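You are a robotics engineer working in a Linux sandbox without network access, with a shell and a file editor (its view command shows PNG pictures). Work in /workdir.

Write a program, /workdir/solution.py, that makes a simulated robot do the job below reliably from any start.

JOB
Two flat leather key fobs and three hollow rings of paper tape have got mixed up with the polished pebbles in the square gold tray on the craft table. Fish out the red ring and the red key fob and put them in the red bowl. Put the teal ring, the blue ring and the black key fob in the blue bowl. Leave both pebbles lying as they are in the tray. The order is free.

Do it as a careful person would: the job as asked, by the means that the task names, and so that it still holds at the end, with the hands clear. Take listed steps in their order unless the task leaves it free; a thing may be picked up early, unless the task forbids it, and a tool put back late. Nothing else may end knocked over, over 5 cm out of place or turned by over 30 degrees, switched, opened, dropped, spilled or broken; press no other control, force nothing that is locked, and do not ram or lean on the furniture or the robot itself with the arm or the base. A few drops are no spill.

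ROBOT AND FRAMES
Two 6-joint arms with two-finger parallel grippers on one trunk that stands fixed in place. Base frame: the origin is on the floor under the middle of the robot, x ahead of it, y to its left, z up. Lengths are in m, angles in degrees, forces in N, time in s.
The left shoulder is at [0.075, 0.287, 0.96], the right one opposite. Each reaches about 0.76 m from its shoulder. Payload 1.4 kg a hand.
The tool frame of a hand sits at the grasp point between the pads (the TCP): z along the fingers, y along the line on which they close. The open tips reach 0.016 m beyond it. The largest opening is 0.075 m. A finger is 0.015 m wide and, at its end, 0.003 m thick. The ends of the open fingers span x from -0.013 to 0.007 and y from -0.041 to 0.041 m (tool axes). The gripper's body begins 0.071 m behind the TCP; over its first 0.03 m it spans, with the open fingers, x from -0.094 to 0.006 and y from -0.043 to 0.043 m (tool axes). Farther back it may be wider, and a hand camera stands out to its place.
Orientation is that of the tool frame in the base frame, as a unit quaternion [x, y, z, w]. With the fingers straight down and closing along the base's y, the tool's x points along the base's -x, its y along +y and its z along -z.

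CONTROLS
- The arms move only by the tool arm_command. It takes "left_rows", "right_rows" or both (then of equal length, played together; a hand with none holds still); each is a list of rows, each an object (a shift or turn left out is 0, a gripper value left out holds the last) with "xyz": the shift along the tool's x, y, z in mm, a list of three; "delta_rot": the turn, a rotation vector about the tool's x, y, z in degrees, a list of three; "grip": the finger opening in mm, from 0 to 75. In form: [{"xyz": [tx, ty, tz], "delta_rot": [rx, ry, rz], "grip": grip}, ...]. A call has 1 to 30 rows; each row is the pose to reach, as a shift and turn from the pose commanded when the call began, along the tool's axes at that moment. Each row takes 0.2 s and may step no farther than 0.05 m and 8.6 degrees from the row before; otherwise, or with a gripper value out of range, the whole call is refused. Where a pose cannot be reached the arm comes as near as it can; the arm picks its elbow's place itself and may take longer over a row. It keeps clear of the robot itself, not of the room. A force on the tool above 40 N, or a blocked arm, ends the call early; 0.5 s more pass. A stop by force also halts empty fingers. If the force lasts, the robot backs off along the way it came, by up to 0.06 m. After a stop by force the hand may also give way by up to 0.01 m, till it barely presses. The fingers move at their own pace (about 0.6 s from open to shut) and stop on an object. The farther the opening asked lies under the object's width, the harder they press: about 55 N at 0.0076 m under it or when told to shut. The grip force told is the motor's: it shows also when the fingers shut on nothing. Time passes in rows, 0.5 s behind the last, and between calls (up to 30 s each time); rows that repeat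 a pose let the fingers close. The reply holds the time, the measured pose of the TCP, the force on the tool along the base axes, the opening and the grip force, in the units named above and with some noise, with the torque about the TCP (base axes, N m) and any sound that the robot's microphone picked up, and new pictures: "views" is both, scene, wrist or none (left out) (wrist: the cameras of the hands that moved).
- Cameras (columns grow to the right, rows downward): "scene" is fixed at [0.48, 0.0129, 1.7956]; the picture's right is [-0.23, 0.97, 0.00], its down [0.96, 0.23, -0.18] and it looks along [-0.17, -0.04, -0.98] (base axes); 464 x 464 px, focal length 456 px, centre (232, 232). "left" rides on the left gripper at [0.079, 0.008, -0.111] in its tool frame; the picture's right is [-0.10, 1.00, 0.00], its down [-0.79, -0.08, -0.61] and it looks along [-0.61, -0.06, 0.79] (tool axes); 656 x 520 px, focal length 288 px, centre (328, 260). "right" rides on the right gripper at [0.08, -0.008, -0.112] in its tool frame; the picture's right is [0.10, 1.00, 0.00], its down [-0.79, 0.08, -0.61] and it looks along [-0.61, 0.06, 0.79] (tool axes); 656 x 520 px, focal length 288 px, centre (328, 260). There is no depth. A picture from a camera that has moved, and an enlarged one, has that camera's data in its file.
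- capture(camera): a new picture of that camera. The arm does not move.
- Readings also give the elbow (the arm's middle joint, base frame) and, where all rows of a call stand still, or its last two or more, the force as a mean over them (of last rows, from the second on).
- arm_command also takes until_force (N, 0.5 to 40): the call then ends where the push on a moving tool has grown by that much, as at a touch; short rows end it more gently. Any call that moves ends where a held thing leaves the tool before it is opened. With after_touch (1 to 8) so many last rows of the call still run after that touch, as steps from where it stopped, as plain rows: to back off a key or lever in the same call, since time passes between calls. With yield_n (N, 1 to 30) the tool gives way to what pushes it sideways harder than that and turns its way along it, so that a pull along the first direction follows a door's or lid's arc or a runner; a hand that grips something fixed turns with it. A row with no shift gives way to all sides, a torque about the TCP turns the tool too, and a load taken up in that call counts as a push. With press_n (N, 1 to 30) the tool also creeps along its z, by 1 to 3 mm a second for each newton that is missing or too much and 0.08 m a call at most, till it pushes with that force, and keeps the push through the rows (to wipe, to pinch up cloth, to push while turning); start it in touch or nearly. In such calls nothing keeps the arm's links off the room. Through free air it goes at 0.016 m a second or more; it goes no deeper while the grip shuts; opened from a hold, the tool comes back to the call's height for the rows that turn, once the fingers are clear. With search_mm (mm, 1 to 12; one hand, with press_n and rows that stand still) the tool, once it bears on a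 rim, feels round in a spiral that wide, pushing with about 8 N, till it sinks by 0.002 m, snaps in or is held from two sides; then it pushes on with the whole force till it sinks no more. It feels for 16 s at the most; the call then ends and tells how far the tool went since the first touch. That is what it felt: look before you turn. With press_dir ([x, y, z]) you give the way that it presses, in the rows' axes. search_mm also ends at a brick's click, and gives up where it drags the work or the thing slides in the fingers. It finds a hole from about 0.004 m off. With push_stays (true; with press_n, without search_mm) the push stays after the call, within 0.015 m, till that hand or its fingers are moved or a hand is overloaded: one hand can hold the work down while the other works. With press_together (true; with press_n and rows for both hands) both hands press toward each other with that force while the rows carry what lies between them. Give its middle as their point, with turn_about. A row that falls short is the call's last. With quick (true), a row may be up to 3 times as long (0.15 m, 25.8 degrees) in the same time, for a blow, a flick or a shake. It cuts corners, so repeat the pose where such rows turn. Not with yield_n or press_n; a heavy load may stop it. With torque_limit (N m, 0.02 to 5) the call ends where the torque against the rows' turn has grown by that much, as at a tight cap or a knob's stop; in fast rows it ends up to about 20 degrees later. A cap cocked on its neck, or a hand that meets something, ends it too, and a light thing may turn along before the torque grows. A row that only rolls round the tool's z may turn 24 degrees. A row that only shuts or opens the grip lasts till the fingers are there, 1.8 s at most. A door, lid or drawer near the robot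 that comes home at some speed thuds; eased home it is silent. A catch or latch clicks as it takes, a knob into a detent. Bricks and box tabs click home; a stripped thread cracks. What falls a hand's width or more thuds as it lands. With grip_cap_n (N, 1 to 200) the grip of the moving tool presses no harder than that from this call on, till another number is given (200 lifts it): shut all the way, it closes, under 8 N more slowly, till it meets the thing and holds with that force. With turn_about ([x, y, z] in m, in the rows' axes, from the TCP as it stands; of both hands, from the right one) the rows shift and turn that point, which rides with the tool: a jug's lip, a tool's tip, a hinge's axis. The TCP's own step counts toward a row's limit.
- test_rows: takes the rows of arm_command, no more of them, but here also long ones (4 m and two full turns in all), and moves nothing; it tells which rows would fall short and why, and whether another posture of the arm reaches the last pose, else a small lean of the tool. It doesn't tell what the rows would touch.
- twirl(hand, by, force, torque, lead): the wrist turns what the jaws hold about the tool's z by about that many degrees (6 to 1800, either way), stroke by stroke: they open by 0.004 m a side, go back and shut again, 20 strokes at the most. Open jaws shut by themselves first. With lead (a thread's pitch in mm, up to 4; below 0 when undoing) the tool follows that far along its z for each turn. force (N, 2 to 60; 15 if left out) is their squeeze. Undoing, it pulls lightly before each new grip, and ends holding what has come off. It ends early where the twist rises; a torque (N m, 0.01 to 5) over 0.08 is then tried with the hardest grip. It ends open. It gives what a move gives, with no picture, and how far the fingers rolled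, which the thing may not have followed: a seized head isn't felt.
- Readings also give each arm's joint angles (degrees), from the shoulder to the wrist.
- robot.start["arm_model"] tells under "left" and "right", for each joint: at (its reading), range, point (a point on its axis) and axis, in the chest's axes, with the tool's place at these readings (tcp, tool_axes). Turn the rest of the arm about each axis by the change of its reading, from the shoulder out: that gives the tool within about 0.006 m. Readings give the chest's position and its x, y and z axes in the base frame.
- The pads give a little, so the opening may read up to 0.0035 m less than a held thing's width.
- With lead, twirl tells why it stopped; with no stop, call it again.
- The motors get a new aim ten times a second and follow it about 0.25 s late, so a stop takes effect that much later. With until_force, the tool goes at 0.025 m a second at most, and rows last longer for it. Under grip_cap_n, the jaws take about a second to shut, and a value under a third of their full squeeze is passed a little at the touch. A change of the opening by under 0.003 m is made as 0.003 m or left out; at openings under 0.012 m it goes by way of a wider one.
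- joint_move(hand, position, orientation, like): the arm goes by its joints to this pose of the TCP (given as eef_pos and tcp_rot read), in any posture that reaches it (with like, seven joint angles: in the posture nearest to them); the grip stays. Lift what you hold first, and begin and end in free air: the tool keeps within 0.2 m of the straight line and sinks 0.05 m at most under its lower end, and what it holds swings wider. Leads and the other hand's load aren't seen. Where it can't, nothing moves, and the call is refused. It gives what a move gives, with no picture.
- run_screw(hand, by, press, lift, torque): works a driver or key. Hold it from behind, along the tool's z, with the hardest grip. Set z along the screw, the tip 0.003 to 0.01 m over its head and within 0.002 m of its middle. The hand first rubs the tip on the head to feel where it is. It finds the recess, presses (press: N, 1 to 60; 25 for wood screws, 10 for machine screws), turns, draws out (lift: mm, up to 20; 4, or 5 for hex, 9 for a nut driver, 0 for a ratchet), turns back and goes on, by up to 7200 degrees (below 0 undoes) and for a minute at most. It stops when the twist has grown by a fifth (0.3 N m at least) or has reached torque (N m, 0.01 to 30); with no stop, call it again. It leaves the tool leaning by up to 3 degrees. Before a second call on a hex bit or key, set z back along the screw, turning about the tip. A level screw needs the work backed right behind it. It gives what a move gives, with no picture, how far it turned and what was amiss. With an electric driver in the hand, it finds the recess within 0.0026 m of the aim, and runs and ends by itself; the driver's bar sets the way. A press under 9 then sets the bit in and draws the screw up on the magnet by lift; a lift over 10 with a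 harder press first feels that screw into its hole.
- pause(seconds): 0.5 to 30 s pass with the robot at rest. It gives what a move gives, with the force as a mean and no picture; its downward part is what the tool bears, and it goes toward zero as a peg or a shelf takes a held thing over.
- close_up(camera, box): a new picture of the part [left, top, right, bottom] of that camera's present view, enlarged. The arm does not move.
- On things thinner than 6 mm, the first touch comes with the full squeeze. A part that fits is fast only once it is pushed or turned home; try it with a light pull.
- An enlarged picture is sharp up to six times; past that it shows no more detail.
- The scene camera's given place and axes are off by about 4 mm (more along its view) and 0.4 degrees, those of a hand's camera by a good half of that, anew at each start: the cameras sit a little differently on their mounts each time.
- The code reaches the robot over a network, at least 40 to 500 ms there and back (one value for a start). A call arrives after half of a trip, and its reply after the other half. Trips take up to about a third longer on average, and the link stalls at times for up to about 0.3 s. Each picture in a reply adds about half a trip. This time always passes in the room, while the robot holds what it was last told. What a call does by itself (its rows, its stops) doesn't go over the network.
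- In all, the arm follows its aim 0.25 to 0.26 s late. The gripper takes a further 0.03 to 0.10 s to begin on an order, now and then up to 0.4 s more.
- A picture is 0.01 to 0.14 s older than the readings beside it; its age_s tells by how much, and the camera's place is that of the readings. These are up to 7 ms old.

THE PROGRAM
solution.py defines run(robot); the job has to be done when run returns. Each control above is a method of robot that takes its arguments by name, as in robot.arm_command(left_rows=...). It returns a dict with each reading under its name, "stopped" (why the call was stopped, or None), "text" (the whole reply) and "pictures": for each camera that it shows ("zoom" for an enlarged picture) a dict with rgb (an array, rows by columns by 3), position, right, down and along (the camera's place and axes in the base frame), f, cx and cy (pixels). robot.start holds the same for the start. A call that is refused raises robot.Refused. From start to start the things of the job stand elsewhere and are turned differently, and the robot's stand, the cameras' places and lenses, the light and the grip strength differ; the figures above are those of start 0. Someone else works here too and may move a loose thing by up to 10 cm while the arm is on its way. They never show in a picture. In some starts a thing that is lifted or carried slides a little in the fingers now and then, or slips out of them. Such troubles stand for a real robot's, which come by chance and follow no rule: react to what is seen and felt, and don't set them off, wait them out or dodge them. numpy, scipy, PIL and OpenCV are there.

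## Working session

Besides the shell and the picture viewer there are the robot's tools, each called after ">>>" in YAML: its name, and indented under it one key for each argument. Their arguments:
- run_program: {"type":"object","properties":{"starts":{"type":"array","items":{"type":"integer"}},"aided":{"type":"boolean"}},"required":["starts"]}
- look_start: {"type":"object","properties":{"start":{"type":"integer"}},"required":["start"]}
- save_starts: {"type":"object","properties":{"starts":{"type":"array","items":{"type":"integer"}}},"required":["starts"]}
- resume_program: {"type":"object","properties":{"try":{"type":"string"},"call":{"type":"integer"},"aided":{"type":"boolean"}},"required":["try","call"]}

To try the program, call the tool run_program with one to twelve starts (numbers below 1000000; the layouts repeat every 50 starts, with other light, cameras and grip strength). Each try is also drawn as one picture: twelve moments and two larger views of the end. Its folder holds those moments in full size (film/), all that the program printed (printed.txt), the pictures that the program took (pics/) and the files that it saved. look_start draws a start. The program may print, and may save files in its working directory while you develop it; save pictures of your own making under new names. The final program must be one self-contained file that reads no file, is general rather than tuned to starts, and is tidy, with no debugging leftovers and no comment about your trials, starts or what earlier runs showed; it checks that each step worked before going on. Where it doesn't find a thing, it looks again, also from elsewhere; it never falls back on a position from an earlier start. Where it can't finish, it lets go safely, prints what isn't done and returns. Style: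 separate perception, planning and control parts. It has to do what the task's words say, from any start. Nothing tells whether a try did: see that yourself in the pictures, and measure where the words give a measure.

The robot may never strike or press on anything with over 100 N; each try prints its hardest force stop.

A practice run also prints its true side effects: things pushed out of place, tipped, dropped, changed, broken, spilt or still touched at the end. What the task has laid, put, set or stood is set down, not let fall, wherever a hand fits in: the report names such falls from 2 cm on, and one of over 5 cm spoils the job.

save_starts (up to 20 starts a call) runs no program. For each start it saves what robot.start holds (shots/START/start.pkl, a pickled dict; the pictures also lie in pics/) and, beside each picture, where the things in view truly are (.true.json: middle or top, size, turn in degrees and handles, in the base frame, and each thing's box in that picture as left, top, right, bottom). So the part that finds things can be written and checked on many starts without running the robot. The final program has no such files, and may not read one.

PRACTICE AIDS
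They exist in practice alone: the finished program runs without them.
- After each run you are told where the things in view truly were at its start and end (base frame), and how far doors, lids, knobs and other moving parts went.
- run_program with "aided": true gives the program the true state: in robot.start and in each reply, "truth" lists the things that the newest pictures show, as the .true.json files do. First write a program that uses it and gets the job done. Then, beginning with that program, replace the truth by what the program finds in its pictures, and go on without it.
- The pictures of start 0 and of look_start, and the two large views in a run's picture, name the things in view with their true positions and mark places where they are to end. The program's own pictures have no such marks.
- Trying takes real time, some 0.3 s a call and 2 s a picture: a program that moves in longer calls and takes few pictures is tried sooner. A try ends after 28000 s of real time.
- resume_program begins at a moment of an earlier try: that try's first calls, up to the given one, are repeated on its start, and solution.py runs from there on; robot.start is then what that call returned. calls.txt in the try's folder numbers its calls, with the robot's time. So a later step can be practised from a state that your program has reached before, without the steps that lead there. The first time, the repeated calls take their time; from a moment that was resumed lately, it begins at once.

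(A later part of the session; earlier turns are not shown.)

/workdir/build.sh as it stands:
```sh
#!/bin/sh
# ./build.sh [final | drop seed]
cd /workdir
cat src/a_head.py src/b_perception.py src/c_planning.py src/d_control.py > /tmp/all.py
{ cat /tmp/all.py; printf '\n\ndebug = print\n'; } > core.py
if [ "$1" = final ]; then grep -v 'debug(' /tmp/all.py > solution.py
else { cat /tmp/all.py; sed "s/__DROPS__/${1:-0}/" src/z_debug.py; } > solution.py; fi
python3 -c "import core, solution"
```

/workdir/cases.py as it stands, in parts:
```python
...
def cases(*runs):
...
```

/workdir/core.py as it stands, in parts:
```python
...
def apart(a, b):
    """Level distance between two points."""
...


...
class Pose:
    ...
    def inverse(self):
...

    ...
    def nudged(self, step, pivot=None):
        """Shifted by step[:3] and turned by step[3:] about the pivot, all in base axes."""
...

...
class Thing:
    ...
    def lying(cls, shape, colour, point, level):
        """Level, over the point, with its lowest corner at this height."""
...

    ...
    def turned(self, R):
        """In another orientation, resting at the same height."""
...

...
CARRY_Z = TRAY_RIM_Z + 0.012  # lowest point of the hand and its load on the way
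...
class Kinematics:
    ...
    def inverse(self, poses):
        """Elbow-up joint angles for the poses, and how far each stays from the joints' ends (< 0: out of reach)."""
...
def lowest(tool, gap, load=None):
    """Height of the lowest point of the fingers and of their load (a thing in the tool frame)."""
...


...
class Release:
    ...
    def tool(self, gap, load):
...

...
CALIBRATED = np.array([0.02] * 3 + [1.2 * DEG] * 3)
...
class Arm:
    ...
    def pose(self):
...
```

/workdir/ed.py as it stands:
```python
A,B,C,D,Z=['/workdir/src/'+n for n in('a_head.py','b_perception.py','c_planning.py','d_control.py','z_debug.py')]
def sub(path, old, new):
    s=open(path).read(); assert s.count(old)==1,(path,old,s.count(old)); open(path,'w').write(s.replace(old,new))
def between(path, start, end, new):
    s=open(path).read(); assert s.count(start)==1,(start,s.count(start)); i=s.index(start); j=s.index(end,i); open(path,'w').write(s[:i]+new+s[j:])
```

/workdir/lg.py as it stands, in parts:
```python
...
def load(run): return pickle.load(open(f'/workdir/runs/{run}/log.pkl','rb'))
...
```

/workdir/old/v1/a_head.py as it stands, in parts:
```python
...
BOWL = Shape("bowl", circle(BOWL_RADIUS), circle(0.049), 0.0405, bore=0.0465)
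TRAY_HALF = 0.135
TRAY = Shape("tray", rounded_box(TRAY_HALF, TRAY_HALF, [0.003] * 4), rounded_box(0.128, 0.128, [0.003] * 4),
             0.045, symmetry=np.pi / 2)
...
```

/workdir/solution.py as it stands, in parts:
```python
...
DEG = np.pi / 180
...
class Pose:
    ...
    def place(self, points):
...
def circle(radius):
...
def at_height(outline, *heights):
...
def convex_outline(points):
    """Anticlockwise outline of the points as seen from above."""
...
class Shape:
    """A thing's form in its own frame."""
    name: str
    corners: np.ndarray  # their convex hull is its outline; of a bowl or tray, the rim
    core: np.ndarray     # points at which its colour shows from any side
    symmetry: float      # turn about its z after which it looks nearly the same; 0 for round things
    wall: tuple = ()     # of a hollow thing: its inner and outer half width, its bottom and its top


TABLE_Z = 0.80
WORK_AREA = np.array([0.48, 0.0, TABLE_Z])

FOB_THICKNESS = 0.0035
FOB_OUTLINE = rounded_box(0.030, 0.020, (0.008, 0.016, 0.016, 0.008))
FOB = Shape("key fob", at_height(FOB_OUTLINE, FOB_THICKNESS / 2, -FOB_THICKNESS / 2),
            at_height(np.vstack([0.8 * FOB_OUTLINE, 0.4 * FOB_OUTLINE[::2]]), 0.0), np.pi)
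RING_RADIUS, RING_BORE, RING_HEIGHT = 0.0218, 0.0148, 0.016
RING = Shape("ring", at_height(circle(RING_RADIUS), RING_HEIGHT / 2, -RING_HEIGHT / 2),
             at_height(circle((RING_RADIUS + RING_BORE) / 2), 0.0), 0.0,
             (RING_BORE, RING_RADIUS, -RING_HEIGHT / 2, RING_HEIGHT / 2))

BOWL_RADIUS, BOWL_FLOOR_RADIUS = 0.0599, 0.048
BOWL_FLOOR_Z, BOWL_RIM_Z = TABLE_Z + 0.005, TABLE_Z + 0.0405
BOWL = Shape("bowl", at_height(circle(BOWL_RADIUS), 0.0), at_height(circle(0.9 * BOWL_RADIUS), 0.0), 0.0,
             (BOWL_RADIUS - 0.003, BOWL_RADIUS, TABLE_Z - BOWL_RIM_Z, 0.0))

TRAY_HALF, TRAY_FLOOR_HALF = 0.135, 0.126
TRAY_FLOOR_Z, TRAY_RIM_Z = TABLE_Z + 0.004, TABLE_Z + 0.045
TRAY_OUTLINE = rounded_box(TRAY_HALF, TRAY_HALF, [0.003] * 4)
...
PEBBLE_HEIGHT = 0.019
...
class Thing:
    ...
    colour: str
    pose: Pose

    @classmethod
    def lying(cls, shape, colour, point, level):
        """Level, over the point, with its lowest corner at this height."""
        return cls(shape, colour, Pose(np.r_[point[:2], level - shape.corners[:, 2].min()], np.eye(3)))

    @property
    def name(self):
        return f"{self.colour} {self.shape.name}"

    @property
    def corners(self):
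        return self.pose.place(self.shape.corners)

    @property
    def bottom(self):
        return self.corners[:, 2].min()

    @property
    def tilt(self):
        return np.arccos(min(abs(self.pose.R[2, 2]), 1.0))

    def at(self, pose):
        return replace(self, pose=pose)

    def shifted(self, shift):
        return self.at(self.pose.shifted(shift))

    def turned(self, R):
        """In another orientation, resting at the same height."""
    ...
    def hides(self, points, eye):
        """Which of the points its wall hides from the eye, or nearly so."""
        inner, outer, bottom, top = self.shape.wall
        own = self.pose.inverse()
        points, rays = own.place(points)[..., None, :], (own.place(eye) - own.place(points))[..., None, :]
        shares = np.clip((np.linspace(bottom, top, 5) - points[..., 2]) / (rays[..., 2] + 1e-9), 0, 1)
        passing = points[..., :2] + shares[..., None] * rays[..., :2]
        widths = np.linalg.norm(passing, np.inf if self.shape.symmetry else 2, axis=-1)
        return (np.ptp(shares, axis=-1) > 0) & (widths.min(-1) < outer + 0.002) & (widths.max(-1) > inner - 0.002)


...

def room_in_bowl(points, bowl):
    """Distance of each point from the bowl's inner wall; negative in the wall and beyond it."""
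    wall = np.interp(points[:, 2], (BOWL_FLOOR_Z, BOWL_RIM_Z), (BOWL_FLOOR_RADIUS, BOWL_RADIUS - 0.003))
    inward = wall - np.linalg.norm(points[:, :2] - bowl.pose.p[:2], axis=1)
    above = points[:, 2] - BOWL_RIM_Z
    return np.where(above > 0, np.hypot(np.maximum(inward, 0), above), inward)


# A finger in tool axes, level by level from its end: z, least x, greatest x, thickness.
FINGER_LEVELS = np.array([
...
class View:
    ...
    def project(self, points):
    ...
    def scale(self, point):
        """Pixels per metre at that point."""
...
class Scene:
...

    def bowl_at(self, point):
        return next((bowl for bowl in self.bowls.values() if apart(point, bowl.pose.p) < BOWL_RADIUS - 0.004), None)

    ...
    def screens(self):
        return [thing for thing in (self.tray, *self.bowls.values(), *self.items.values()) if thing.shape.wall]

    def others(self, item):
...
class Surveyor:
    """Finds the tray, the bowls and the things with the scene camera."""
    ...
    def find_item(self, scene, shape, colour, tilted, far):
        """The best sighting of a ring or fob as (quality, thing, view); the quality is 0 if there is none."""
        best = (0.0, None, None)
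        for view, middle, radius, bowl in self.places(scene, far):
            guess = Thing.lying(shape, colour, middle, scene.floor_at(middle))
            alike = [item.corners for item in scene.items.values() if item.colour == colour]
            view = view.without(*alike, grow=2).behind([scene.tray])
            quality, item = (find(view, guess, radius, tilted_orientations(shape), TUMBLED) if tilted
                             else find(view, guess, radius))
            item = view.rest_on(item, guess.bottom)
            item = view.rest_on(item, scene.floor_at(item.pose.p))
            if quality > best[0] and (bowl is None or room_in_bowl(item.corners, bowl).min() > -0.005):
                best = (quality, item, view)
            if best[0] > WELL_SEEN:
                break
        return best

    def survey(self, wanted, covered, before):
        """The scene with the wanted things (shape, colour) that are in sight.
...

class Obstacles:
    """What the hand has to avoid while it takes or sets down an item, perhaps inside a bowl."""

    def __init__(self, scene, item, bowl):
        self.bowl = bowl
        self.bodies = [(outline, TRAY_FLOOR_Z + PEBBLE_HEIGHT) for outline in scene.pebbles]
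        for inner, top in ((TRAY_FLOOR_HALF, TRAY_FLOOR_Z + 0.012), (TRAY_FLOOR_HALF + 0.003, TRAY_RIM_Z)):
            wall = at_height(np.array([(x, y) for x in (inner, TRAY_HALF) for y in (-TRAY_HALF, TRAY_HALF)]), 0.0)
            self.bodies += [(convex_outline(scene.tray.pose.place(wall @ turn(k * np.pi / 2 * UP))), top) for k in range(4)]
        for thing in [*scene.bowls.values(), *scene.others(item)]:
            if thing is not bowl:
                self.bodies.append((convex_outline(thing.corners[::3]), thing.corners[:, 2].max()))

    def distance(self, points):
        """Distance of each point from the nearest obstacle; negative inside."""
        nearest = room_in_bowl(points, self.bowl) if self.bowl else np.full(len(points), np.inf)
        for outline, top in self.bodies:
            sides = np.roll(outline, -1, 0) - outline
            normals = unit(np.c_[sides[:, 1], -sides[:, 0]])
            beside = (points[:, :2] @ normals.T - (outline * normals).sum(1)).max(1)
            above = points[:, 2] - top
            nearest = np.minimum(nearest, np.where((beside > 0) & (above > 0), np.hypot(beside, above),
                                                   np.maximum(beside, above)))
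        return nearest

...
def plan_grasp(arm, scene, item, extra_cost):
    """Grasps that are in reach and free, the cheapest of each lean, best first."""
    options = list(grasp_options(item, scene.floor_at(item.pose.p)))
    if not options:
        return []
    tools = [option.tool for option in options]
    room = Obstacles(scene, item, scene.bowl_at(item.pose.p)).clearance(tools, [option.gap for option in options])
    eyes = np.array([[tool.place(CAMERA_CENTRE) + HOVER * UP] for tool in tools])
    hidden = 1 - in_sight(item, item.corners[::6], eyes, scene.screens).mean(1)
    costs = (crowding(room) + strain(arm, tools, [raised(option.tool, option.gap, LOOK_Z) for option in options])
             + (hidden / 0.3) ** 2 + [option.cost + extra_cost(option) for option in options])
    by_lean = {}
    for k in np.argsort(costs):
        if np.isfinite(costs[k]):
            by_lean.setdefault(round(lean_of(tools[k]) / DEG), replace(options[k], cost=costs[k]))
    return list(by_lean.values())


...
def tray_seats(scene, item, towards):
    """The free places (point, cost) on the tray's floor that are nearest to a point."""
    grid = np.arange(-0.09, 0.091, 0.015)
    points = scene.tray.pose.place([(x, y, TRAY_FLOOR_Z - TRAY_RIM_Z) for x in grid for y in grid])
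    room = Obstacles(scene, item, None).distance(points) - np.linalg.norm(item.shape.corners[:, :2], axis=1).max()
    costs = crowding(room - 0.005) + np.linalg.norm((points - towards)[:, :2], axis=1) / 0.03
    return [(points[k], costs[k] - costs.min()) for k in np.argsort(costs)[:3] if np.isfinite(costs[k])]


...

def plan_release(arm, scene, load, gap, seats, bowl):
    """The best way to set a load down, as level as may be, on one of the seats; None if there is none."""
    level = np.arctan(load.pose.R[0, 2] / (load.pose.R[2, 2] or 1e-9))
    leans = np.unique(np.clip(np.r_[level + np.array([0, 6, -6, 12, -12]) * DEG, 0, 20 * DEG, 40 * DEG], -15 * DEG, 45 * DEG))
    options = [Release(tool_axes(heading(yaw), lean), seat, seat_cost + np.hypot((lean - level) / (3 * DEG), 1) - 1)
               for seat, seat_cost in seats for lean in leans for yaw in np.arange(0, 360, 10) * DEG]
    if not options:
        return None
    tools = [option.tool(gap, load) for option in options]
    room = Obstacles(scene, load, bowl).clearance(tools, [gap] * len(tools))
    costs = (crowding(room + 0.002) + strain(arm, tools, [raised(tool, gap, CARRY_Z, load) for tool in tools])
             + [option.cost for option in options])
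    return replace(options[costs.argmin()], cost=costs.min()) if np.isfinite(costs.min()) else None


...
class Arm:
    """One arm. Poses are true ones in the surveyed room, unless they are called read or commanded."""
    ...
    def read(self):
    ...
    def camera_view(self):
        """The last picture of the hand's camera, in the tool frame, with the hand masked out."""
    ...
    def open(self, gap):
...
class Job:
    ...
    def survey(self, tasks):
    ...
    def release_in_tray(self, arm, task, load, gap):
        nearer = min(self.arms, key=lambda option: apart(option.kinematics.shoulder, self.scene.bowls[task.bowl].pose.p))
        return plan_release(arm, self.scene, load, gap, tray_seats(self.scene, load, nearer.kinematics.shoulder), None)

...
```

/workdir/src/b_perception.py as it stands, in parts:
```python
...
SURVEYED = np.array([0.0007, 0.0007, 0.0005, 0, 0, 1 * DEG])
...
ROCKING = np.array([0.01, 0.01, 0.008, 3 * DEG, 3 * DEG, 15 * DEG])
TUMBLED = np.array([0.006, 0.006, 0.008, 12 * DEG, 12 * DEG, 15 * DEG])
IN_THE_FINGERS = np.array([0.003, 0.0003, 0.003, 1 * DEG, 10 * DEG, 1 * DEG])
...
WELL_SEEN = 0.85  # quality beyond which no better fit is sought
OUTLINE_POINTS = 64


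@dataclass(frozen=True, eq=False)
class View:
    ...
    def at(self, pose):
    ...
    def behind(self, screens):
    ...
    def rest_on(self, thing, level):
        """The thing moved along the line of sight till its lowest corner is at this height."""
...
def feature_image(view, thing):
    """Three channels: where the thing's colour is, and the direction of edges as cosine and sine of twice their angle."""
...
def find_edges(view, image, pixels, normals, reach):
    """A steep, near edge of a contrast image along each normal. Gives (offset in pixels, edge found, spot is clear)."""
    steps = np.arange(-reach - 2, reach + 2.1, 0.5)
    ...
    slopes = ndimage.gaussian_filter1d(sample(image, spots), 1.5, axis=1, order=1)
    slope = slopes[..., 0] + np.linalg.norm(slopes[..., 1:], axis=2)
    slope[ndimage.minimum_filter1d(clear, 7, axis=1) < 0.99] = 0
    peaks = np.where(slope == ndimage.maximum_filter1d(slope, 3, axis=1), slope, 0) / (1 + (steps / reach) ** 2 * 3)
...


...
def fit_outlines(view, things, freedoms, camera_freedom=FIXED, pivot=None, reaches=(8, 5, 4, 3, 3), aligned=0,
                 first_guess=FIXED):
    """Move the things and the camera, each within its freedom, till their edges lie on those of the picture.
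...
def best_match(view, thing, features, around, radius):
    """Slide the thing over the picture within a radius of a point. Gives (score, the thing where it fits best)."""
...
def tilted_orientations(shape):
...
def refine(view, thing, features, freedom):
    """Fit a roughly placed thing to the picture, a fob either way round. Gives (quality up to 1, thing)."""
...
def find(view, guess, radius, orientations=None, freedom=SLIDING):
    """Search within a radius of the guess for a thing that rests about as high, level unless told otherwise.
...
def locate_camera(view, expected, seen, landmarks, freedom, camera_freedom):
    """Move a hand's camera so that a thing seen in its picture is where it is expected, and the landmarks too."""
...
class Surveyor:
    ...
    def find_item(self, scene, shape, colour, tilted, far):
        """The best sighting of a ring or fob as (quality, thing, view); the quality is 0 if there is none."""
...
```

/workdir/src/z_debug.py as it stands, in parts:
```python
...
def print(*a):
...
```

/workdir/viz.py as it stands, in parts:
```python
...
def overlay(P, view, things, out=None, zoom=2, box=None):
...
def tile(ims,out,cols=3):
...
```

View /tmp/o2.png

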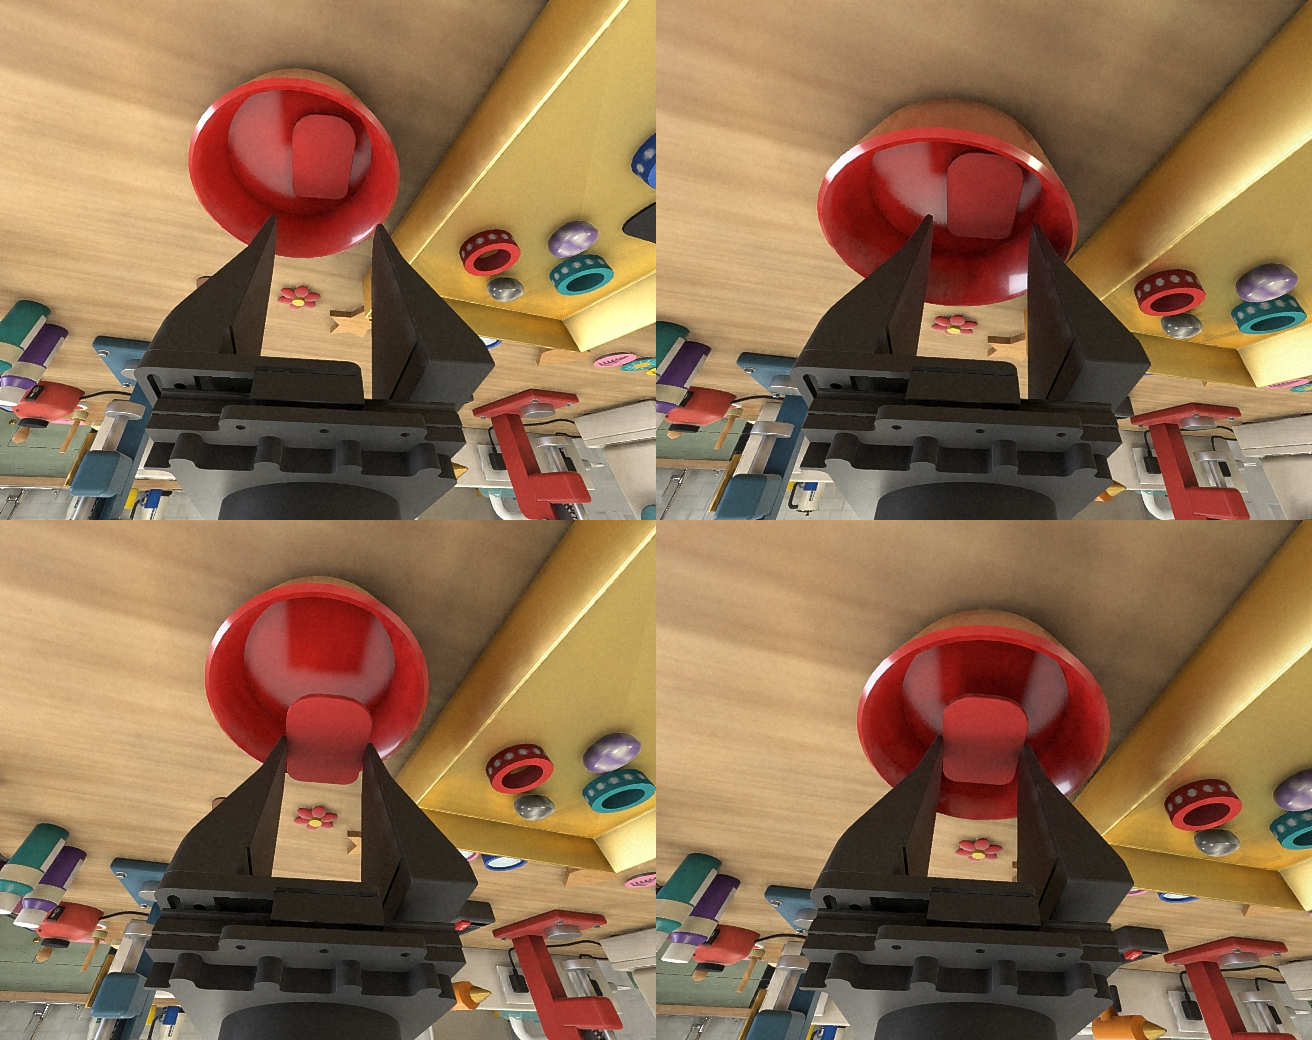

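```bash
cd /workdir && python3 - <<'EOF'
from lg import *
import numpy as np
L=load('007_start9')
for k in range(99,110):
    n,kw,r=L[k]
    if n!='arm_command': continue
    rows=kw.get('right_rows') or []
    print(k,round(r['clock'],1),len(rows),rows[-1].get('grip') if rows else None,np.round(r['right_eef_pos'],3),r['right_finger_gap'],r['right_gripper_force'],r['right_force'],r['right_moment'])
EOF
cat > t15.py <<'EOF'
# true height of the lowest point on arrival over the bowl
from cases import *; import sys
hs=[]
for run in sys.argv[1:]:
  prev=None
  for c in cases(run):
    if c.load and (prev is None or prev.load is None):
        t=min(c.bowls,key=lambda b:apart(b.pose.p,c.tool.p))
        q,seen=find(c.view,t,0.12,freedom=ROCKING)
        if q>0.8 and apart(seen.pose.p,t.pose.p)<0.025:
            fit=locate_camera(c.view,t,seen,[],SURVEYED,CALIBRATED); tool=fit.view.pose@c.hand.pose.inverse()
            hs.append((lowest(c.tool,c.gap,c.load)-CARRY_Z,lowest(tool,c.gap,c.load)-CARRY_Z))
    prev=c
hs=np.array(hs)*1e3; print('believed',np.sort(hs[:,0]).round(1)); print('true',np.sort(hs[:,1]).round(1)); print(hs.mean(0),hs.std(0))
EOF
python3 t15.py 005_start0 005_start2 005_start19 006_start1 006_start3 006_start4 006_start5 006_start6 006_start7
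```

```text
99 149.3 3 None [ 0.476 -0.113  0.827] 0.061 0.0 [2.1, 1.8, 1.7] [-0.06, 0.1, 0.04]
100 150.3 2 None [ 0.475 -0.114  0.825] 0.061 0.0 [-0.3, 0.4, 0.8] [-0.02, 0.03, -0.01]
101 151.3 2 None [ 0.475 -0.114  0.821] 0.061 0.0 [-0.9, -1.0, 1.9] [-0.06, 0.02, -0.04]
102 156.9 1 0.0 [ 0.475 -0.114  0.82 ] 0.0435 9.0 [-0.5, -0.1, 1.6] [0.0, 0.0, 0.06]
103 157.9 2 None [ 0.475 -0.114  0.82 ] 0.0435 9.0 [-1.1, -0.5, 1.9] [0.02, -0.02, 0.07]
104 160.5 6 None [ 0.469 -0.119  0.861] 0.0451 8.6 [0.5, 0.4, -3.8] [-0.11, -0.04, -0.06]
105 162.1 2 None [ 0.466 -0.122  0.879] 0.0461 6.9 [1.0, 0.1, -2.3] [-0.07, -0.01, 0.0]
106 164.5 9 None [ 0.428 -0.295  0.877] 0.0466 8.9 [4.8, 1.2, -1.4] [-0.1, 0.02, -0.11]
107 165.3 1 None [ 0.428 -0.295  0.877] 0.0466 8.7 [3.9, 0.5, -1.3] [-0.12, 0.06, -0.14]
108 169.1 14 None [ 0.453 -0.015  0.886] 0.0461 6.5 [-5.5, -8.5, -3.2] [-0.17, -0.16, 0.06]
believed [-8.3 -5.8 -5.6 -5.5 -5.3 -4.8 -4.7 -4.2 -3.5 -1.7 -1.  -1.  -0.3 -0.2 -0.1  0.   0.9  1.   1.2  1.2  1.4  1.5  1.6  1.7  1.8  1.9  2.1  2.3  2.4  2.6  2.7  3.   3.3  3.5  4.2  5.2  6.1  6.2  7.1  7.5  7.7  8.1  8.3
 10.1]
true [-10.9  -6.7  -6.2  -5.8  -5.7  -5.   -4.4  -4.4  -4.3  -3.3  -2.5  -1.8  -1.6  -1.5  -1.3  -1.   -0.2  -0.1  -0.1   0.4   0.4   0.4   0.9   1.1   1.2   1.4   1.6   1.8   2.    2.2   2.3   2.4   2.4   2.5   2.6   3.1
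   4.8   6.3   6.5   8.1   8.5   9.7  10.4  11.2]
[1.237 0.615] [4.288 4.756]
```

```bash
cd /workdir && python3 - <<'EOF'
from lg import *
import numpy as np, glob, os
for run in sorted(os.listdir('runs')):
    if run<'005' or not os.path.exists(f'runs/{run}/log.pkl'): continue
    L=load(run); out=[]; cur=None
    for n,kw,r in L:
        if n!='arm_command': continue
        side='left' if 'left_rows' in kw else 'right'; rows=kw[side+'_rows']; g=r[side+'_finger_gap']
        if 'grip_cap_n' in kw: cur=[]; out.append(cur); continue
        if 'grip' in rows[-1]: cur=None
        if cur is not None: cur.append(g)
    print(run,' '.join(f"{c[0]*1e3:.0f}({(min(c)-c[0])*1e3:+.1f},{(max(c)-c[0])*1e3:+.1f})" for c in out if c and c[0]>0.002))
EOF
```

```text
005_start0 39(+0.0,+0.0) 42(-1.5,+0.0) 40(+0.0,+0.0) 42(+0.0,+0.0) 43(+0.0,+0.0)
005_start19 39(+0.0,+0.0) 43(+0.0,+0.0) 40(+0.0,+0.0) 41(-0.2,+0.0) 42(-1.5,+0.0)
005_start2 40(+0.0,+0.1) 41(+0.0,+0.0) 40(+0.0,+0.0) 43(+0.0,+0.0) 43(+0.0,+0.0)
006_start1 39(+0.0,+0.0) 42(+0.0,+0.0) 39(+0.0,+0.0) 43(+0.0,+0.0) 44(+0.0,+0.0)
006_start3 40(+0.0,+0.0) 42(+0.0,+0.0) 39(+0.0,+0.0) 42(+0.0,+0.0) 44(+0.0,+0.0)
006_start4 39(+0.0,+0.0) 41(-0.3,+0.0) 40(+0.0,+0.0) 41(+0.0,+0.0) 44(+0.0,+0.0)
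006_start5 39(-39.3,+0.0) 64(-64.0,+0.0) 39(+0.0,+0.2) 44(+0.0,+0.0) 40(+0.0,+0.0) 42(-0.9,+0.0) 43(+0.0,+0.0)
006_start6 40(+0.0,+0.0) 41(-0.3,+0.0) 40(-0.2,+0.0) 40(+0.0,+0.0) 44(+0.0,+0.0)
006_start7 39(-39.4,+0.0) 11(-11.4,+0.0) 61(-0.7,+0.0) 41(-0.1,+0.0) 59(+0.0,+0.0) 41(-0.3,+0.0) 44(+0.0,+0.0)
007_start10 39(+0.0,+0.0) 40(+0.0,+0.0) 42(+0.0,+0.0) 39(+0.0,+0.0) 40(+0.0,+0.0) 42(+0.0,+0.0) 43(+0.0,+0.0) 44(+0.0,+0.0)
007_start8 39(+0.0,+0.0) 39(+0.0,+0.0) 42(+0.0,+0.0) 41(-0.2,+0.0) 39(+0.0,+0.0) 40(+0.0,+0.0) 41(+0.0,+0.0) 43(-0.2,+0.0) 42(+0.0,+0.0) 42(+0.0,+0.0)
007_start9 39(+0.0,+0.0) 39(+0.0,+0.0) 42(+0.0,+0.0) 44(-43.5,+3.5) 42(+0.0,+0.0) 46(-45.8,+0.0) 45(+0.0,+0.0) 44(+0.0,+0.0) 44(+0.0,+0.0) 44(+0.0,+0.0) 44(+0.0,+2.7) 43(+0.0,+0.0) 44(-7.8,+2.4)
```

```bash
cd /workdir && python3 - <<'EOF'
from ed import *
# ---------- shapes
sub(A,'''    wall: tuple = ()     # of a hollow thing: its inner and outer half width, its bottom and its top
''','''    wall: tuple = ()     # of a hollow thing: its inner and outer half width, its bottom and its top
    flare: float = 0.0   # how much its wall leans outward

    def half_width(self, points):
        """Distance of points from its axis, taken square for a square thing."""
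        return np.linalg.norm(points[..., :2], np.inf if self.symmetry else 2, axis=-1)
''')
sub(A,"             at_height(circle((RING_RADIUS + RING_BORE) / 2), 0.0), 0.0,\n","             at_height(circle((RING_RADIUS + RING_BORE) / 2)[::2], 0.006, -0.006), 0.0,\n")
sub(A,"BOWL_RADIUS, BOWL_FLOOR_RADIUS = 0.0599, 0.048\n","BOWL_RADIUS = 0.0599\n")
sub(A,"BOWL_RADIUS, TABLE_Z - BOWL_RIM_Z, 0.0))","BOWL_RADIUS, TABLE_Z - BOWL_RIM_Z, 0.0), 0.25)")
sub(A,"TRAY_HALF, TRAY_FLOOR_HALF = 0.135, 0.126\n","TRAY_HALF = 0.135\n")
sub(A,'''        passing = points[..., :2] + shares[..., None] * rays[..., :2]
        widths = np.linalg.norm(passing, np.inf if self.shape.symmetry else 2, axis=-1)
''','''        widths = self.shape.half_width(points + shares[..., None] * rays)
''')
between(A,"def room_in_bowl(","# A finger in tool axes",'''def room_in(vessel, points):
    """Distance of points from the inner wall of a bowl or the tray; negative in the wall and beyond it."""
    local = vessel.pose.inverse().place(points)
    above = local[..., 2]
    inward = vessel.shape.wall[0] + vessel.shape.flare * np.minimum(above, 0) - vessel.shape.half_width(local)
    return np.where(above > 0, np.hypot(np.maximum(inward, 0), above), inward)


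''')
# ---------- scene
between(B,"    def bowl_at(self, point):","    @property\n    def screens",'''    @property
    def vessels(self):
        return [*self.bowls.values(), self.tray]

    def vessel_at(self, point):
        return next((vessel for vessel in self.vessels if room_in(vessel, np.r_[point[:2], vessel.pose.p[2]]) > 0), None)

    def bowl_at(self, point):
        vessel = self.vessel_at(point)
        return None if vessel is self.tray else vessel

    def floor_at(self, point):
        vessel = self.vessel_at(point)
        return TABLE_Z if vessel is None else TRAY_FLOOR_Z if vessel is self.tray else BOWL_FLOOR_Z

''')
sub(B,"(self.tray, *self.bowls.values(), *self.items.values())","(*self.vessels, *self.items.values())")
sub(B,"room_in_bowl(item.corners, bowl).min()","room_in(bowl, item.corners).min()")
# ---------- planning
between(C,"class Obstacles:","        for outline, top in self.bodies:",'''class Obstacles:
    """What the hand has to avoid while it takes or sets down an item, perhaps inside a vessel.

    All that lies beyond that vessel's wall counts as solid, so the fingers never close on the wall.
    """

    def __init__(self, scene, item, vessel):
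        self.vessel = vessel
        self.bodies = [(outline, TRAY_FLOOR_Z + PEBBLE_HEIGHT) for outline in scene.pebbles]
        self.bodies += [(convex_outline(thing.corners[::3]), thing.corners[:, 2].max())
                        for thing in [*scene.vessels, *scene.others(item)] if thing is not vessel]

    def distance(self, points):
        """Distance of each point from the nearest obstacle; negative inside."""
        nearest = room_in(self.vessel, points) if self.vessel else np.full(len(points), np.inf)
''')
sub(C,"Obstacles(scene, item, scene.bowl_at(item.pose.p))","Obstacles(scene, item, scene.vessel_at(item.pose.p))")
sub(C,"Obstacles(scene, item, None).distance(points)","Obstacles(scene, item, scene.tray).distance(points)")
sub(C,"def plan_release(arm, scene, load, gap, seats, bowl):","def plan_release(arm, scene, load, gap, seats, vessel):")
sub(C,"Obstacles(scene, load, bowl)","Obstacles(scene, load, vessel)")
sub(D,"tray_seats(self.scene, load, nearer.kinematics.shoulder), None)","tray_seats(self.scene, load, nearer.kinematics.shoulder), self.scene.tray)")
EOF
./build.sh
cat > replay.py <<'EOF'
# replays a logged run with the code that made it, and collects the hand-camera cases and the surveys
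import sys, pickle, importlib.util, numpy as np
from lg import load
def surveys(run):
    """[(index, overview picture, [zoom pictures with boxes])]"""
    L=load(run); out=[]
    for k,(n,kw,r) in enumerate(L):
        if n=='capture': out.append((k,r,[]))
        elif n=='close_up': out[-1][2].append((kw['box'],r))
    return out
class Cam:
    """serves a logged survey: a logged close-up if one is near enough, else a blown-up overview"""
    def __init__(s,sv): s.sv=sv
    def capture(s,camera): return s.sv[1]
    def close_up(s,camera,box):
        for b,r in s.sv[2]:
            if np.abs(np.array(b)-box).max()<=4: return r
        import cv2
        p=dict(s.sv[1]['pictures']['scene']); l,t,r,b=box; z=464/max(r-l,b-t)
        p['rgb']=cv2.resize(np.asarray(p['rgb'])[t:b,l:r],None,fx=z,fy=z,interpolation=cv2.INTER_CUBIC); p['f']*=z; p['cx']=(p['cx']-l)*z; p['cy']=(p['cy']-t)*z
        return {'pictures':{'zoom':p}}
EOF
mv replay.py svy.py; git -C /workdir status 2>/dev/null | head -1; cat > replay.py <<'EOF'
# replays a logged run with the code that made it, and collects the hand-camera cases
import sys, pickle, importlib.util, numpy as np
from lg import load
def module(path):
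    spec=importlib.util.spec_from_file_location('m',path); m=importlib.util.module_from_spec(spec); sys.modules['m']=m; spec.loader.exec_module(m); return m
class Done(BaseException): pass
class Fake:
    Refused=KeyError
    def __init__(s,L): s.L=L; s.start=L[0][2]; s.k=0
    def __getattr__(s,name):
        def call(**kw):
            s.k+=1
            if s.k>=len(s.L) or s.L[s.k][0]!=name: raise Done()
            return s.L[s.k][2]
        return call
def plain(t): return None if t is None else (t.shape.name,t.colour,t.pose.p,t.pose.R)
def collect(run):
    import os; os.makedirs('/tmp/replay',exist_ok=True); os.chdir('/tmp/replay')
    P=module(f'/workdir/runs/{run}/solution.py'); L=load(run); F=Fake(L); cases=[]
    look=P.Arm.look; init=P.Job.__init__; jobs=[]
    def keep(s,r): jobs.append(s); init(s,r)
    P.Job.__init__=keep
    def hook(arm):
        before=arm.load
        v=look(arm)
        sc=jobs[0].scene
        cases.append(dict(run=run,k=F.k,side=arm.side,gap=arm.gap,read=(arm.read.p,arm.read.R),tool=(arm.pose.p,arm.pose.R),pose=(v.pose.p,v.pose.R),focal=v.focal,centre=v.centre,
            clear=v.clear.astype(np.uint8),rgb=v.rgb.astype(np.uint8),bare=arm.camera_view().clear.astype(np.uint8),load_before=plain(before),load=plain(arm.load),bowls=[plain(b) for b in sc.bowls.values()],items=[plain(b) for b in sc.items.values()],tray=plain(sc.tray),first=not arm.sightings,pebbles=sc.pebbles))
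        return v
    P.Arm.look=hook
    try: P.run(F)
    except Done: print('diverged at',F.k,'of',len(L))
    pickle.dump(cases,open(f'/workdir/runs/{run}/cases.pkl','wb')); print(run,len(cases))
if __name__=='__main__':
    collect(sys.argv[1])
EOF
cat > t16.py <<'EOF'
# re-run logged surveys: t16.py out.png run:k,k
from cases import *; from viz import *; import svy, sys, time
ims=[]
W=[(FOB,'red'),(RING,'red'),(FOB,'black'),(RING,'teal'),(RING,'blue')]
for spec in sys.argv[2:]:
    run,ks=spec.split(':')[:2]; ks=[int(k) for k in ks.split(',')]; cov=spec.split(':')[2].split(',') if spec.count(':')>1 else []
    for sv in svy.surveys(run):
        if sv[0] not in ks: continue
        print('==',run,sv[0]); t=time.process_time(); sc=Surveyor(svy.Cam(sv)).survey(W,cov,Scene()); print('cpu',round(time.process_time()-t,1))
        for n,it in sc.items.items():
            if it.tilt>DEG or sc.bowl_at(it.pose.p):
                v=sc.views[n]; m=v.project(it.pose.p); h=0.05*v.scale(it.pose.p)
                ims.append(overlay(P,v,[it],box=(m[0]-h,m[1]-h,m[0]+h,m[1]+h)).resize((320,320)))
if ims: tile(ims,sys.argv[1],5)
EOF
python3 t16.py /tmp/o1.png '007_start10:122:red key fob' '007_start10:356:red key fob,black key fob,teal ring' '007_start8:224:red key fob,black key fob,red ring'
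```

```text
== 007_start10 122
  gold tray 1.00 [0.481 0.004 0.845]
  red bowl 0.91 [ 0.498 -0.223  0.841]
  blue bowl 1.00 [0.534 0.301 0.841]
  red ring 0.95 [ 0.529 -0.159  0.822] tilt 87
  teal ring 0.90 [0.531 0.059 0.812] tilt 0
  blue ring 0.86 [0.416 0.004 0.812] tilt 0
  red key fob 0.98 [ 0.498 -0.224  0.807] tilt 0
  black key fob 1.00 [0.461 0.069 0.806] tilt 0
  pebbles [array([0.571, 0.007]), array([0.495, 0.007])]
cpu 4.5
== 007_start10 356
  gold tray 1.00 [0.482 0.004 0.845]
  red bowl 0.91 [ 0.498 -0.223  0.841]
  blue bowl 1.00 [0.534 0.301 0.841]
  red ring 0.95 [ 0.529 -0.159  0.822] tilt 87
  teal ring 0.72 [0.561 0.302 0.813] tilt 0
  blue ring 0.66 [0.686 0.537 0.823] tilt 77
  red key fob 0.97 [ 0.498 -0.224  0.807] tilt 0
  black key fob 0.56 [0.52  0.291 0.807] tilt 0
  pebbles [array([0.572, 0.007]), array([0.496, 0.008])]
cpu 42.6
== 007_start8 224
  gold tray 0.97 [0.477 0.    0.845]
  red bowl 1.00 [ 0.471 -0.31   0.841]
  blue bowl 1.00 [0.468 0.301 0.841]
  red ring 0.91 [ 0.481 -0.3    0.813] tilt 0
  teal ring 0.87 [0.492 0.29  0.816] tilt 8
  blue ring 0.91 [0.412 0.    0.812] tilt 0
  red key fob 0.45 [ 0.456 -0.301  0.807] tilt 0
  black key fob 0.88 [0.466 0.302 0.807] tilt 0
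  pebbles [array([0.568, 0.002]), array([0.49 , 0.003])]
cpu 8.6
```

```bash
cd /workdir && cat > t17.py <<'EOF'
from cases import *; from viz import *; import svy, sys, time
P.debug=lambda *a:None
sv=[s for s in svy.surveys('007_start10') if s[0]==356][0]
S=Surveyor(svy.Cam(sv)); sc=S.survey([(RING,'teal')],['teal ring'],Scene()); bowl=sc.bowls['blue']
v=S.close_up(bowl.name,bowl.pose.p,0.085)
g=Thing.lying(RING,'blue',bowl.pose.p,BOWL_FLOOR_Z)
ims=[]
f=feature_image(v,g)
ms=sorted([best_match(v,g.turned(R),f,g.pose.p,0.04) for R in tilted_orientations(RING)],key=lambda m:-m[0])
for s,t in ms[:8]:
    q,it=refine(v,t,f,TUMBLED); it2=v.rest_on(it,BOWL_FLOOR_Z)
    print(round(s,2),round(q,2),it.pose.p,round(it.tilt/DEG),room_in(bowl,it2.corners).min(),it.bottom)
    ims.append(overlay(P,v,[it],box=(60,60,420,420)).resize((480,480)))
tile(ims,'/tmp/o1.png',4)
EOF
python3 t17.py
```

```text
1.2 0.41 [0.533 0.273 0.827] 87 0.0018587364402003273 0.8048666721004613
1.15 0.48 [0.535 0.275 0.829] 58 0.003695101755996605 0.8063761946764691
1.09 0.39 [0.519 0.323 0.829] 76 0.0046338768073495365 0.8057667447918648
1.07 0.36 [0.529 0.27  0.834] 36 0.000776989162928586 0.8144013389258239
1.06 0.35 [0.524 0.266 0.833] 83 0.0005318063458661024 0.8100164236797559
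1.03 0.4 [0.53  0.27  0.835] 87 0.0007818188818396951 0.8129275354591672
1.03 0.5 [0.519 0.26  0.831] 80 -0.0033537636675035135 0.8079518546143969
1.03 0.28 [0.529 0.268 0.829] 38 -0.0022792233561948344 0.8096230372510754
```

View /tmp/o1.png

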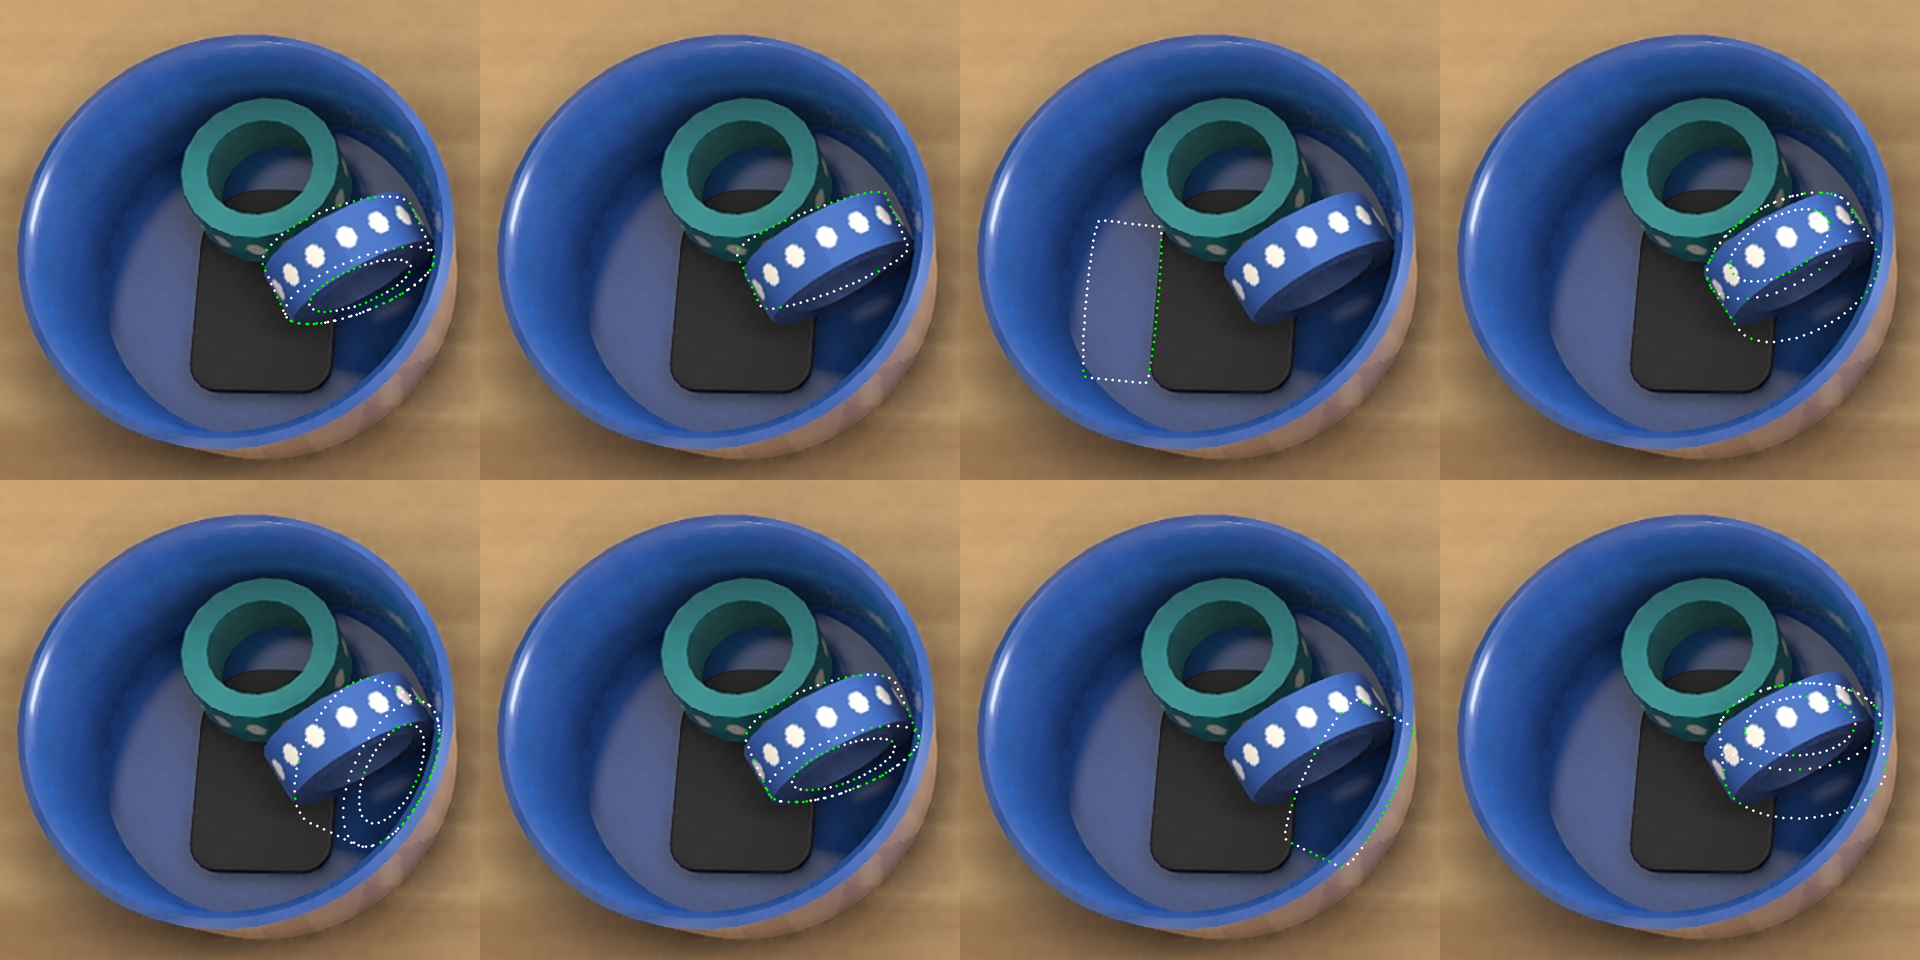

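```bash
cd /workdir && export OMP_NUM_THREADS=1; (python3 replay.py 007_start8; python3 replay.py 007_start9) > /tmp/a.txt 2>&1 & cd /workdir; export OMP_NUM_THREADS=1; python3 - <<'EOF'
from ed import *
sub(B,"    slope = slopes[..., 0] + np.linalg.norm(slopes[..., 1:], axis=2)\n","    slope = np.maximum(slopes[..., 0], KK * slopes[..., 0]) + np.linalg.norm(slopes[..., 1:], axis=2)\n")
sub(B,"OUTLINE_POINTS = 64\n","OUTLINE_POINTS = 64\nKK = float(__import__('os').environ.get('KK', 1))\n")
EOF
./build.sh; for k in 0.5 0; do echo KK $k; KK=$k python3 t17.py; done; wait; cat /tmp/a.txt
```

```text
KK 0.5
1.2 0.75 [0.534 0.274 0.826] 78 0.002571581110892583 0.8025697481143702
1.15 0.55 [0.535 0.275 0.825] 53 0.0027932091003485607 0.8028117867154099
1.09 0.36 [0.521 0.323 0.828] 73 0.005681031220081123 0.8044124639275281
1.07 0.33 [0.531 0.271 0.826] 40 0.0001253440860333535 0.8064547603349297
1.06 0.4 [0.524 0.267 0.832] 81 0.001465596481666609 0.8091542959049633
1.03 0.45 [0.53  0.27  0.836] 88 0.000722495446847965 0.8139337165281016
1.03 0.45 [0.52  0.26  0.829] 80 -0.0035417521431012344 0.8060024974599946
1.03 0.36 [0.528 0.268 0.831] 38 -0.002237098539415089 0.8112353823439603
KK 0
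1.2 0.77 [0.533 0.273 0.828] 78 0.0027253337735479513 0.8051306252903139
1.15 0.73 [0.534 0.274 0.827] 56 0.0028165236740519614 0.8040475725328338
1.09 0.42 [0.523 0.324 0.831] 77 0.0064510408684933865 0.808138488763137
1.07 0.4 [0.532 0.272 0.822] 40 -0.0001829743177799506 0.8014855207024114
1.06 0.38 [0.524 0.267 0.832] 80 0.0015596268496040067 0.8093513549491134
1.03 0.32 [0.531 0.271 0.827] 89 -0.00022570566413474685 0.8051843871917778
1.03 0.45 [0.52  0.261 0.827] 80 -0.0031878120127079787 0.804004009350287
1.03 0.33 [0.528 0.268 0.831] 38 -0.002338077162742244 0.8109461097658661
Setback: the red key fob is not where it was
Setback: test drop
Setback: test drop
Setback: test drop
Setback: test drop
Setback: the teal ring is not where it was
Setback: test drop
Done: all five things were set down and seen in their bowls.
007_start8 34
Setback: test drop
Setback: test drop
Setback: the red ring cannot be brought to the red bowl
Setback: the black key fob is not where it was
Setback: the black key fob is not where it was
Setback: the black key fob is not where it was
Setback: the black key fob has left the fingers
Setback: the fingers missed the black key fob
Setback: the fingers missed the black key fob
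Setback: the fingers missed the black key fob
Setback: the fingers missed the black key fob
Setback: test drop
Setback: test drop
Setback: there is no way to take the blue ring
Setback: there is no way to take the blue ring
Setback: there is no way to take the blue ring
Setback: there is no way to take the blue ring
Not done: the black key fob was not seen in the blue bowl.
Not done properly: the blue ring fell into the blue bowl and could not be set down anew.
007_start9 40
```

```bash
cd /workdir && cat > t18.py <<'EOF'
from cases import *; import svy, sys, collections
P.debug=lambda *a:None
runs='005_start0 005_start2 005_start19 006_start1 006_start3 006_start4 006_start6 006_start7 007_start8'.split()
st=collections.defaultdict(list)
W=[(FOB,'red'),(RING,'red'),(FOB,'black'),(RING,'teal'),(RING,'blue')]
for run in runs:
    svs=svy.surveys(run)
    for sv in (svs[0],svs[1],svs[-1]):
        S=Surveyor(svy.Cam(sv)); sc=S.survey([],[],Scene())
        for shape,colour in sorted(W,key=lambda k:k[0] is FOB):
            q,it,v=S.find_item(sc,shape,colour,False,False)
            if it is not None:
                st[('scene',it.name,'bowl' if sc.bowl_at(it.pose.p) else 'tray')].append(q)
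                if q>0.6: sc.items[it.name]=it
rng=np.random.default_rng(0)
for c in cases(*runs):
    sc=Scene(c.tray,{b.colour:b for b in c.bowls},{i.name:i for i in c.items})
    if c.load:
        fit=fit_outlines(c.hand,[c.load_before],[IN_THE_FINGERS],reaches=(10,8,5,4,3,3)); st[('hand',c.load.name,'')].append(fit.support[0]); continue
    t=min(c.items,key=lambda b:apart(b.pose.p,c.tool.p))
    for k in range(2):
        step=np.r_[rng.normal(size=3)*0.004,rng.normal(size=3)*2*DEG]
        v=c.view.at(c.view.pose.nudged(step,c.tool.p)).behind(sc.screens)
        q,seen=find(v,t,0.03,[t.pose.R],ROCKING); st[('look',t.name,'bowl' if sc.bowl_at(t.pose.p) else '')].append(q)
for k in sorted(st): a=np.array(st[k]); print(*k,len(a),np.quantile(a,[0,.1,.5]).round(2),a.mean().round(3))
EOF
export OMP_NUM_THREADS=1; KK=1 python3 t18.py > /tmp/k1.txt & KK=0 python3 t18.py > /tmp/k0.txt; wait; KK=0.5 python3 t18.py > /tmp/k5.txt; paste /tmp/k1.txt <(cut -d[ -f2 /tmp/k5.txt) <(cut -d[ -f2 /tmp/k0.txt) | column -t -s$'\t'
```

```text
bash: column: command not found
```

```bash
paste /tmp/k1.txt <(cut -d[ -f2 /tmp/k5.txt) <(cut -d[ -f2 /tmp/k0.txt) | expand -t 56,84
```

```text
hand black key fob  16 [0.14 0.36 0.81] 0.673           0.27 0.46 0.85] 0.747       0.52 0.73 0.98] 0.917
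hand blue ring  15 [0.45 0.47 0.54] 0.532               0.52 0.56 0.67] 0.712       0.55 0.58 0.68] 0.756
hand red key fob  16 [0.24 0.43 0.67] 0.64              0.3  0.59 0.93] 0.851       0.43 0.65 0.96] 0.881
hand red ring  15 [0.31 0.42 0.53] 0.532                0.48 0.58 0.8 ] 0.778       0.53 0.67 0.91] 0.838
hand teal ring  15 [0.63 0.65 0.72] 0.72                0.8  0.83 0.86] 0.866       0.84 0.85 0.91] 0.913
look black key fob  44 [0.   0.91 1.  ] 0.94            0.   0.91 1.  ] 0.94        0.   0.92 1.  ] 0.94
look blue ring  40 [0.95 0.95 0.97] 0.97                0.98 0.98 0.99] 0.986       0.98 0.99 0.99] 0.989
look red key fob  56 [0.   0.89 1.  ] 0.941             0.   0.89 1.  ] 0.945       0.   0.89 1.  ] 0.945
look red ring  42 [0.   0.83 0.97] 0.905                0.   0.9  0.99] 0.924       0.   0.91 0.99] 0.929
look teal ring  36 [0.95 0.97 0.98] 0.976               0.97 0.98 0.99] 0.986       0.98 0.99 0.99] 0.989
look teal ring bowl 8 [0.58 0.58 0.62] 0.642            0.66 0.67 0.81] 0.805       0.67 0.7  0.95] 0.864
scene black key fob bowl 7 [0.42 0.44 0.5 ] 0.532       0.44 0.44 0.51] 0.552       0.4  0.44 0.5 ] 0.529
scene black key fob tray 20 [0.24 0.94 1.  ] 0.93       1. 1. 1.] 1.0               1. 1. 1.] 1.0
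scene blue ring bowl 9 [0.38 0.4  0.86] 0.769           0.44 0.77 0.9 ] 0.847       0.47 0.81 0.92] 0.869
scene blue ring tray 18 [0.85 0.87 0.91] 0.938          0.87 0.87 0.96] 0.954       0.87 0.91 0.98] 0.965
scene red key fob bowl 15 [0.38 0.92 0.98] 0.943        0.91 0.96 0.99] 0.983       0.49 0.94 0.98] 0.95
scene red key fob tray 11 [0.89 1.   1.  ] 0.99         0.89 1.   1.  ] 0.99        0.89 1.   1.  ] 0.99
scene red ring bowl 9 [0.87 0.87 0.9 ] 0.89             0.9  0.91 0.92] 0.93        0.94 0.94 0.94] 0.951
scene red ring tray 18 [0.83 0.85 0.91] 0.925           0.85 0.88 0.95] 0.945       0.9  0.91 0.97] 0.963
scene teal ring bowl 9 [0.65 0.74 0.83] 0.812           0.67 0.75 0.83] 0.827       0.69 0.73 0.88] 0.85
scene teal ring tray 18 [0.85 0.88 0.9 ] 0.92           0.88 0.9  0.94] 0.946       0.88 0.92 0.97] 0.958
```

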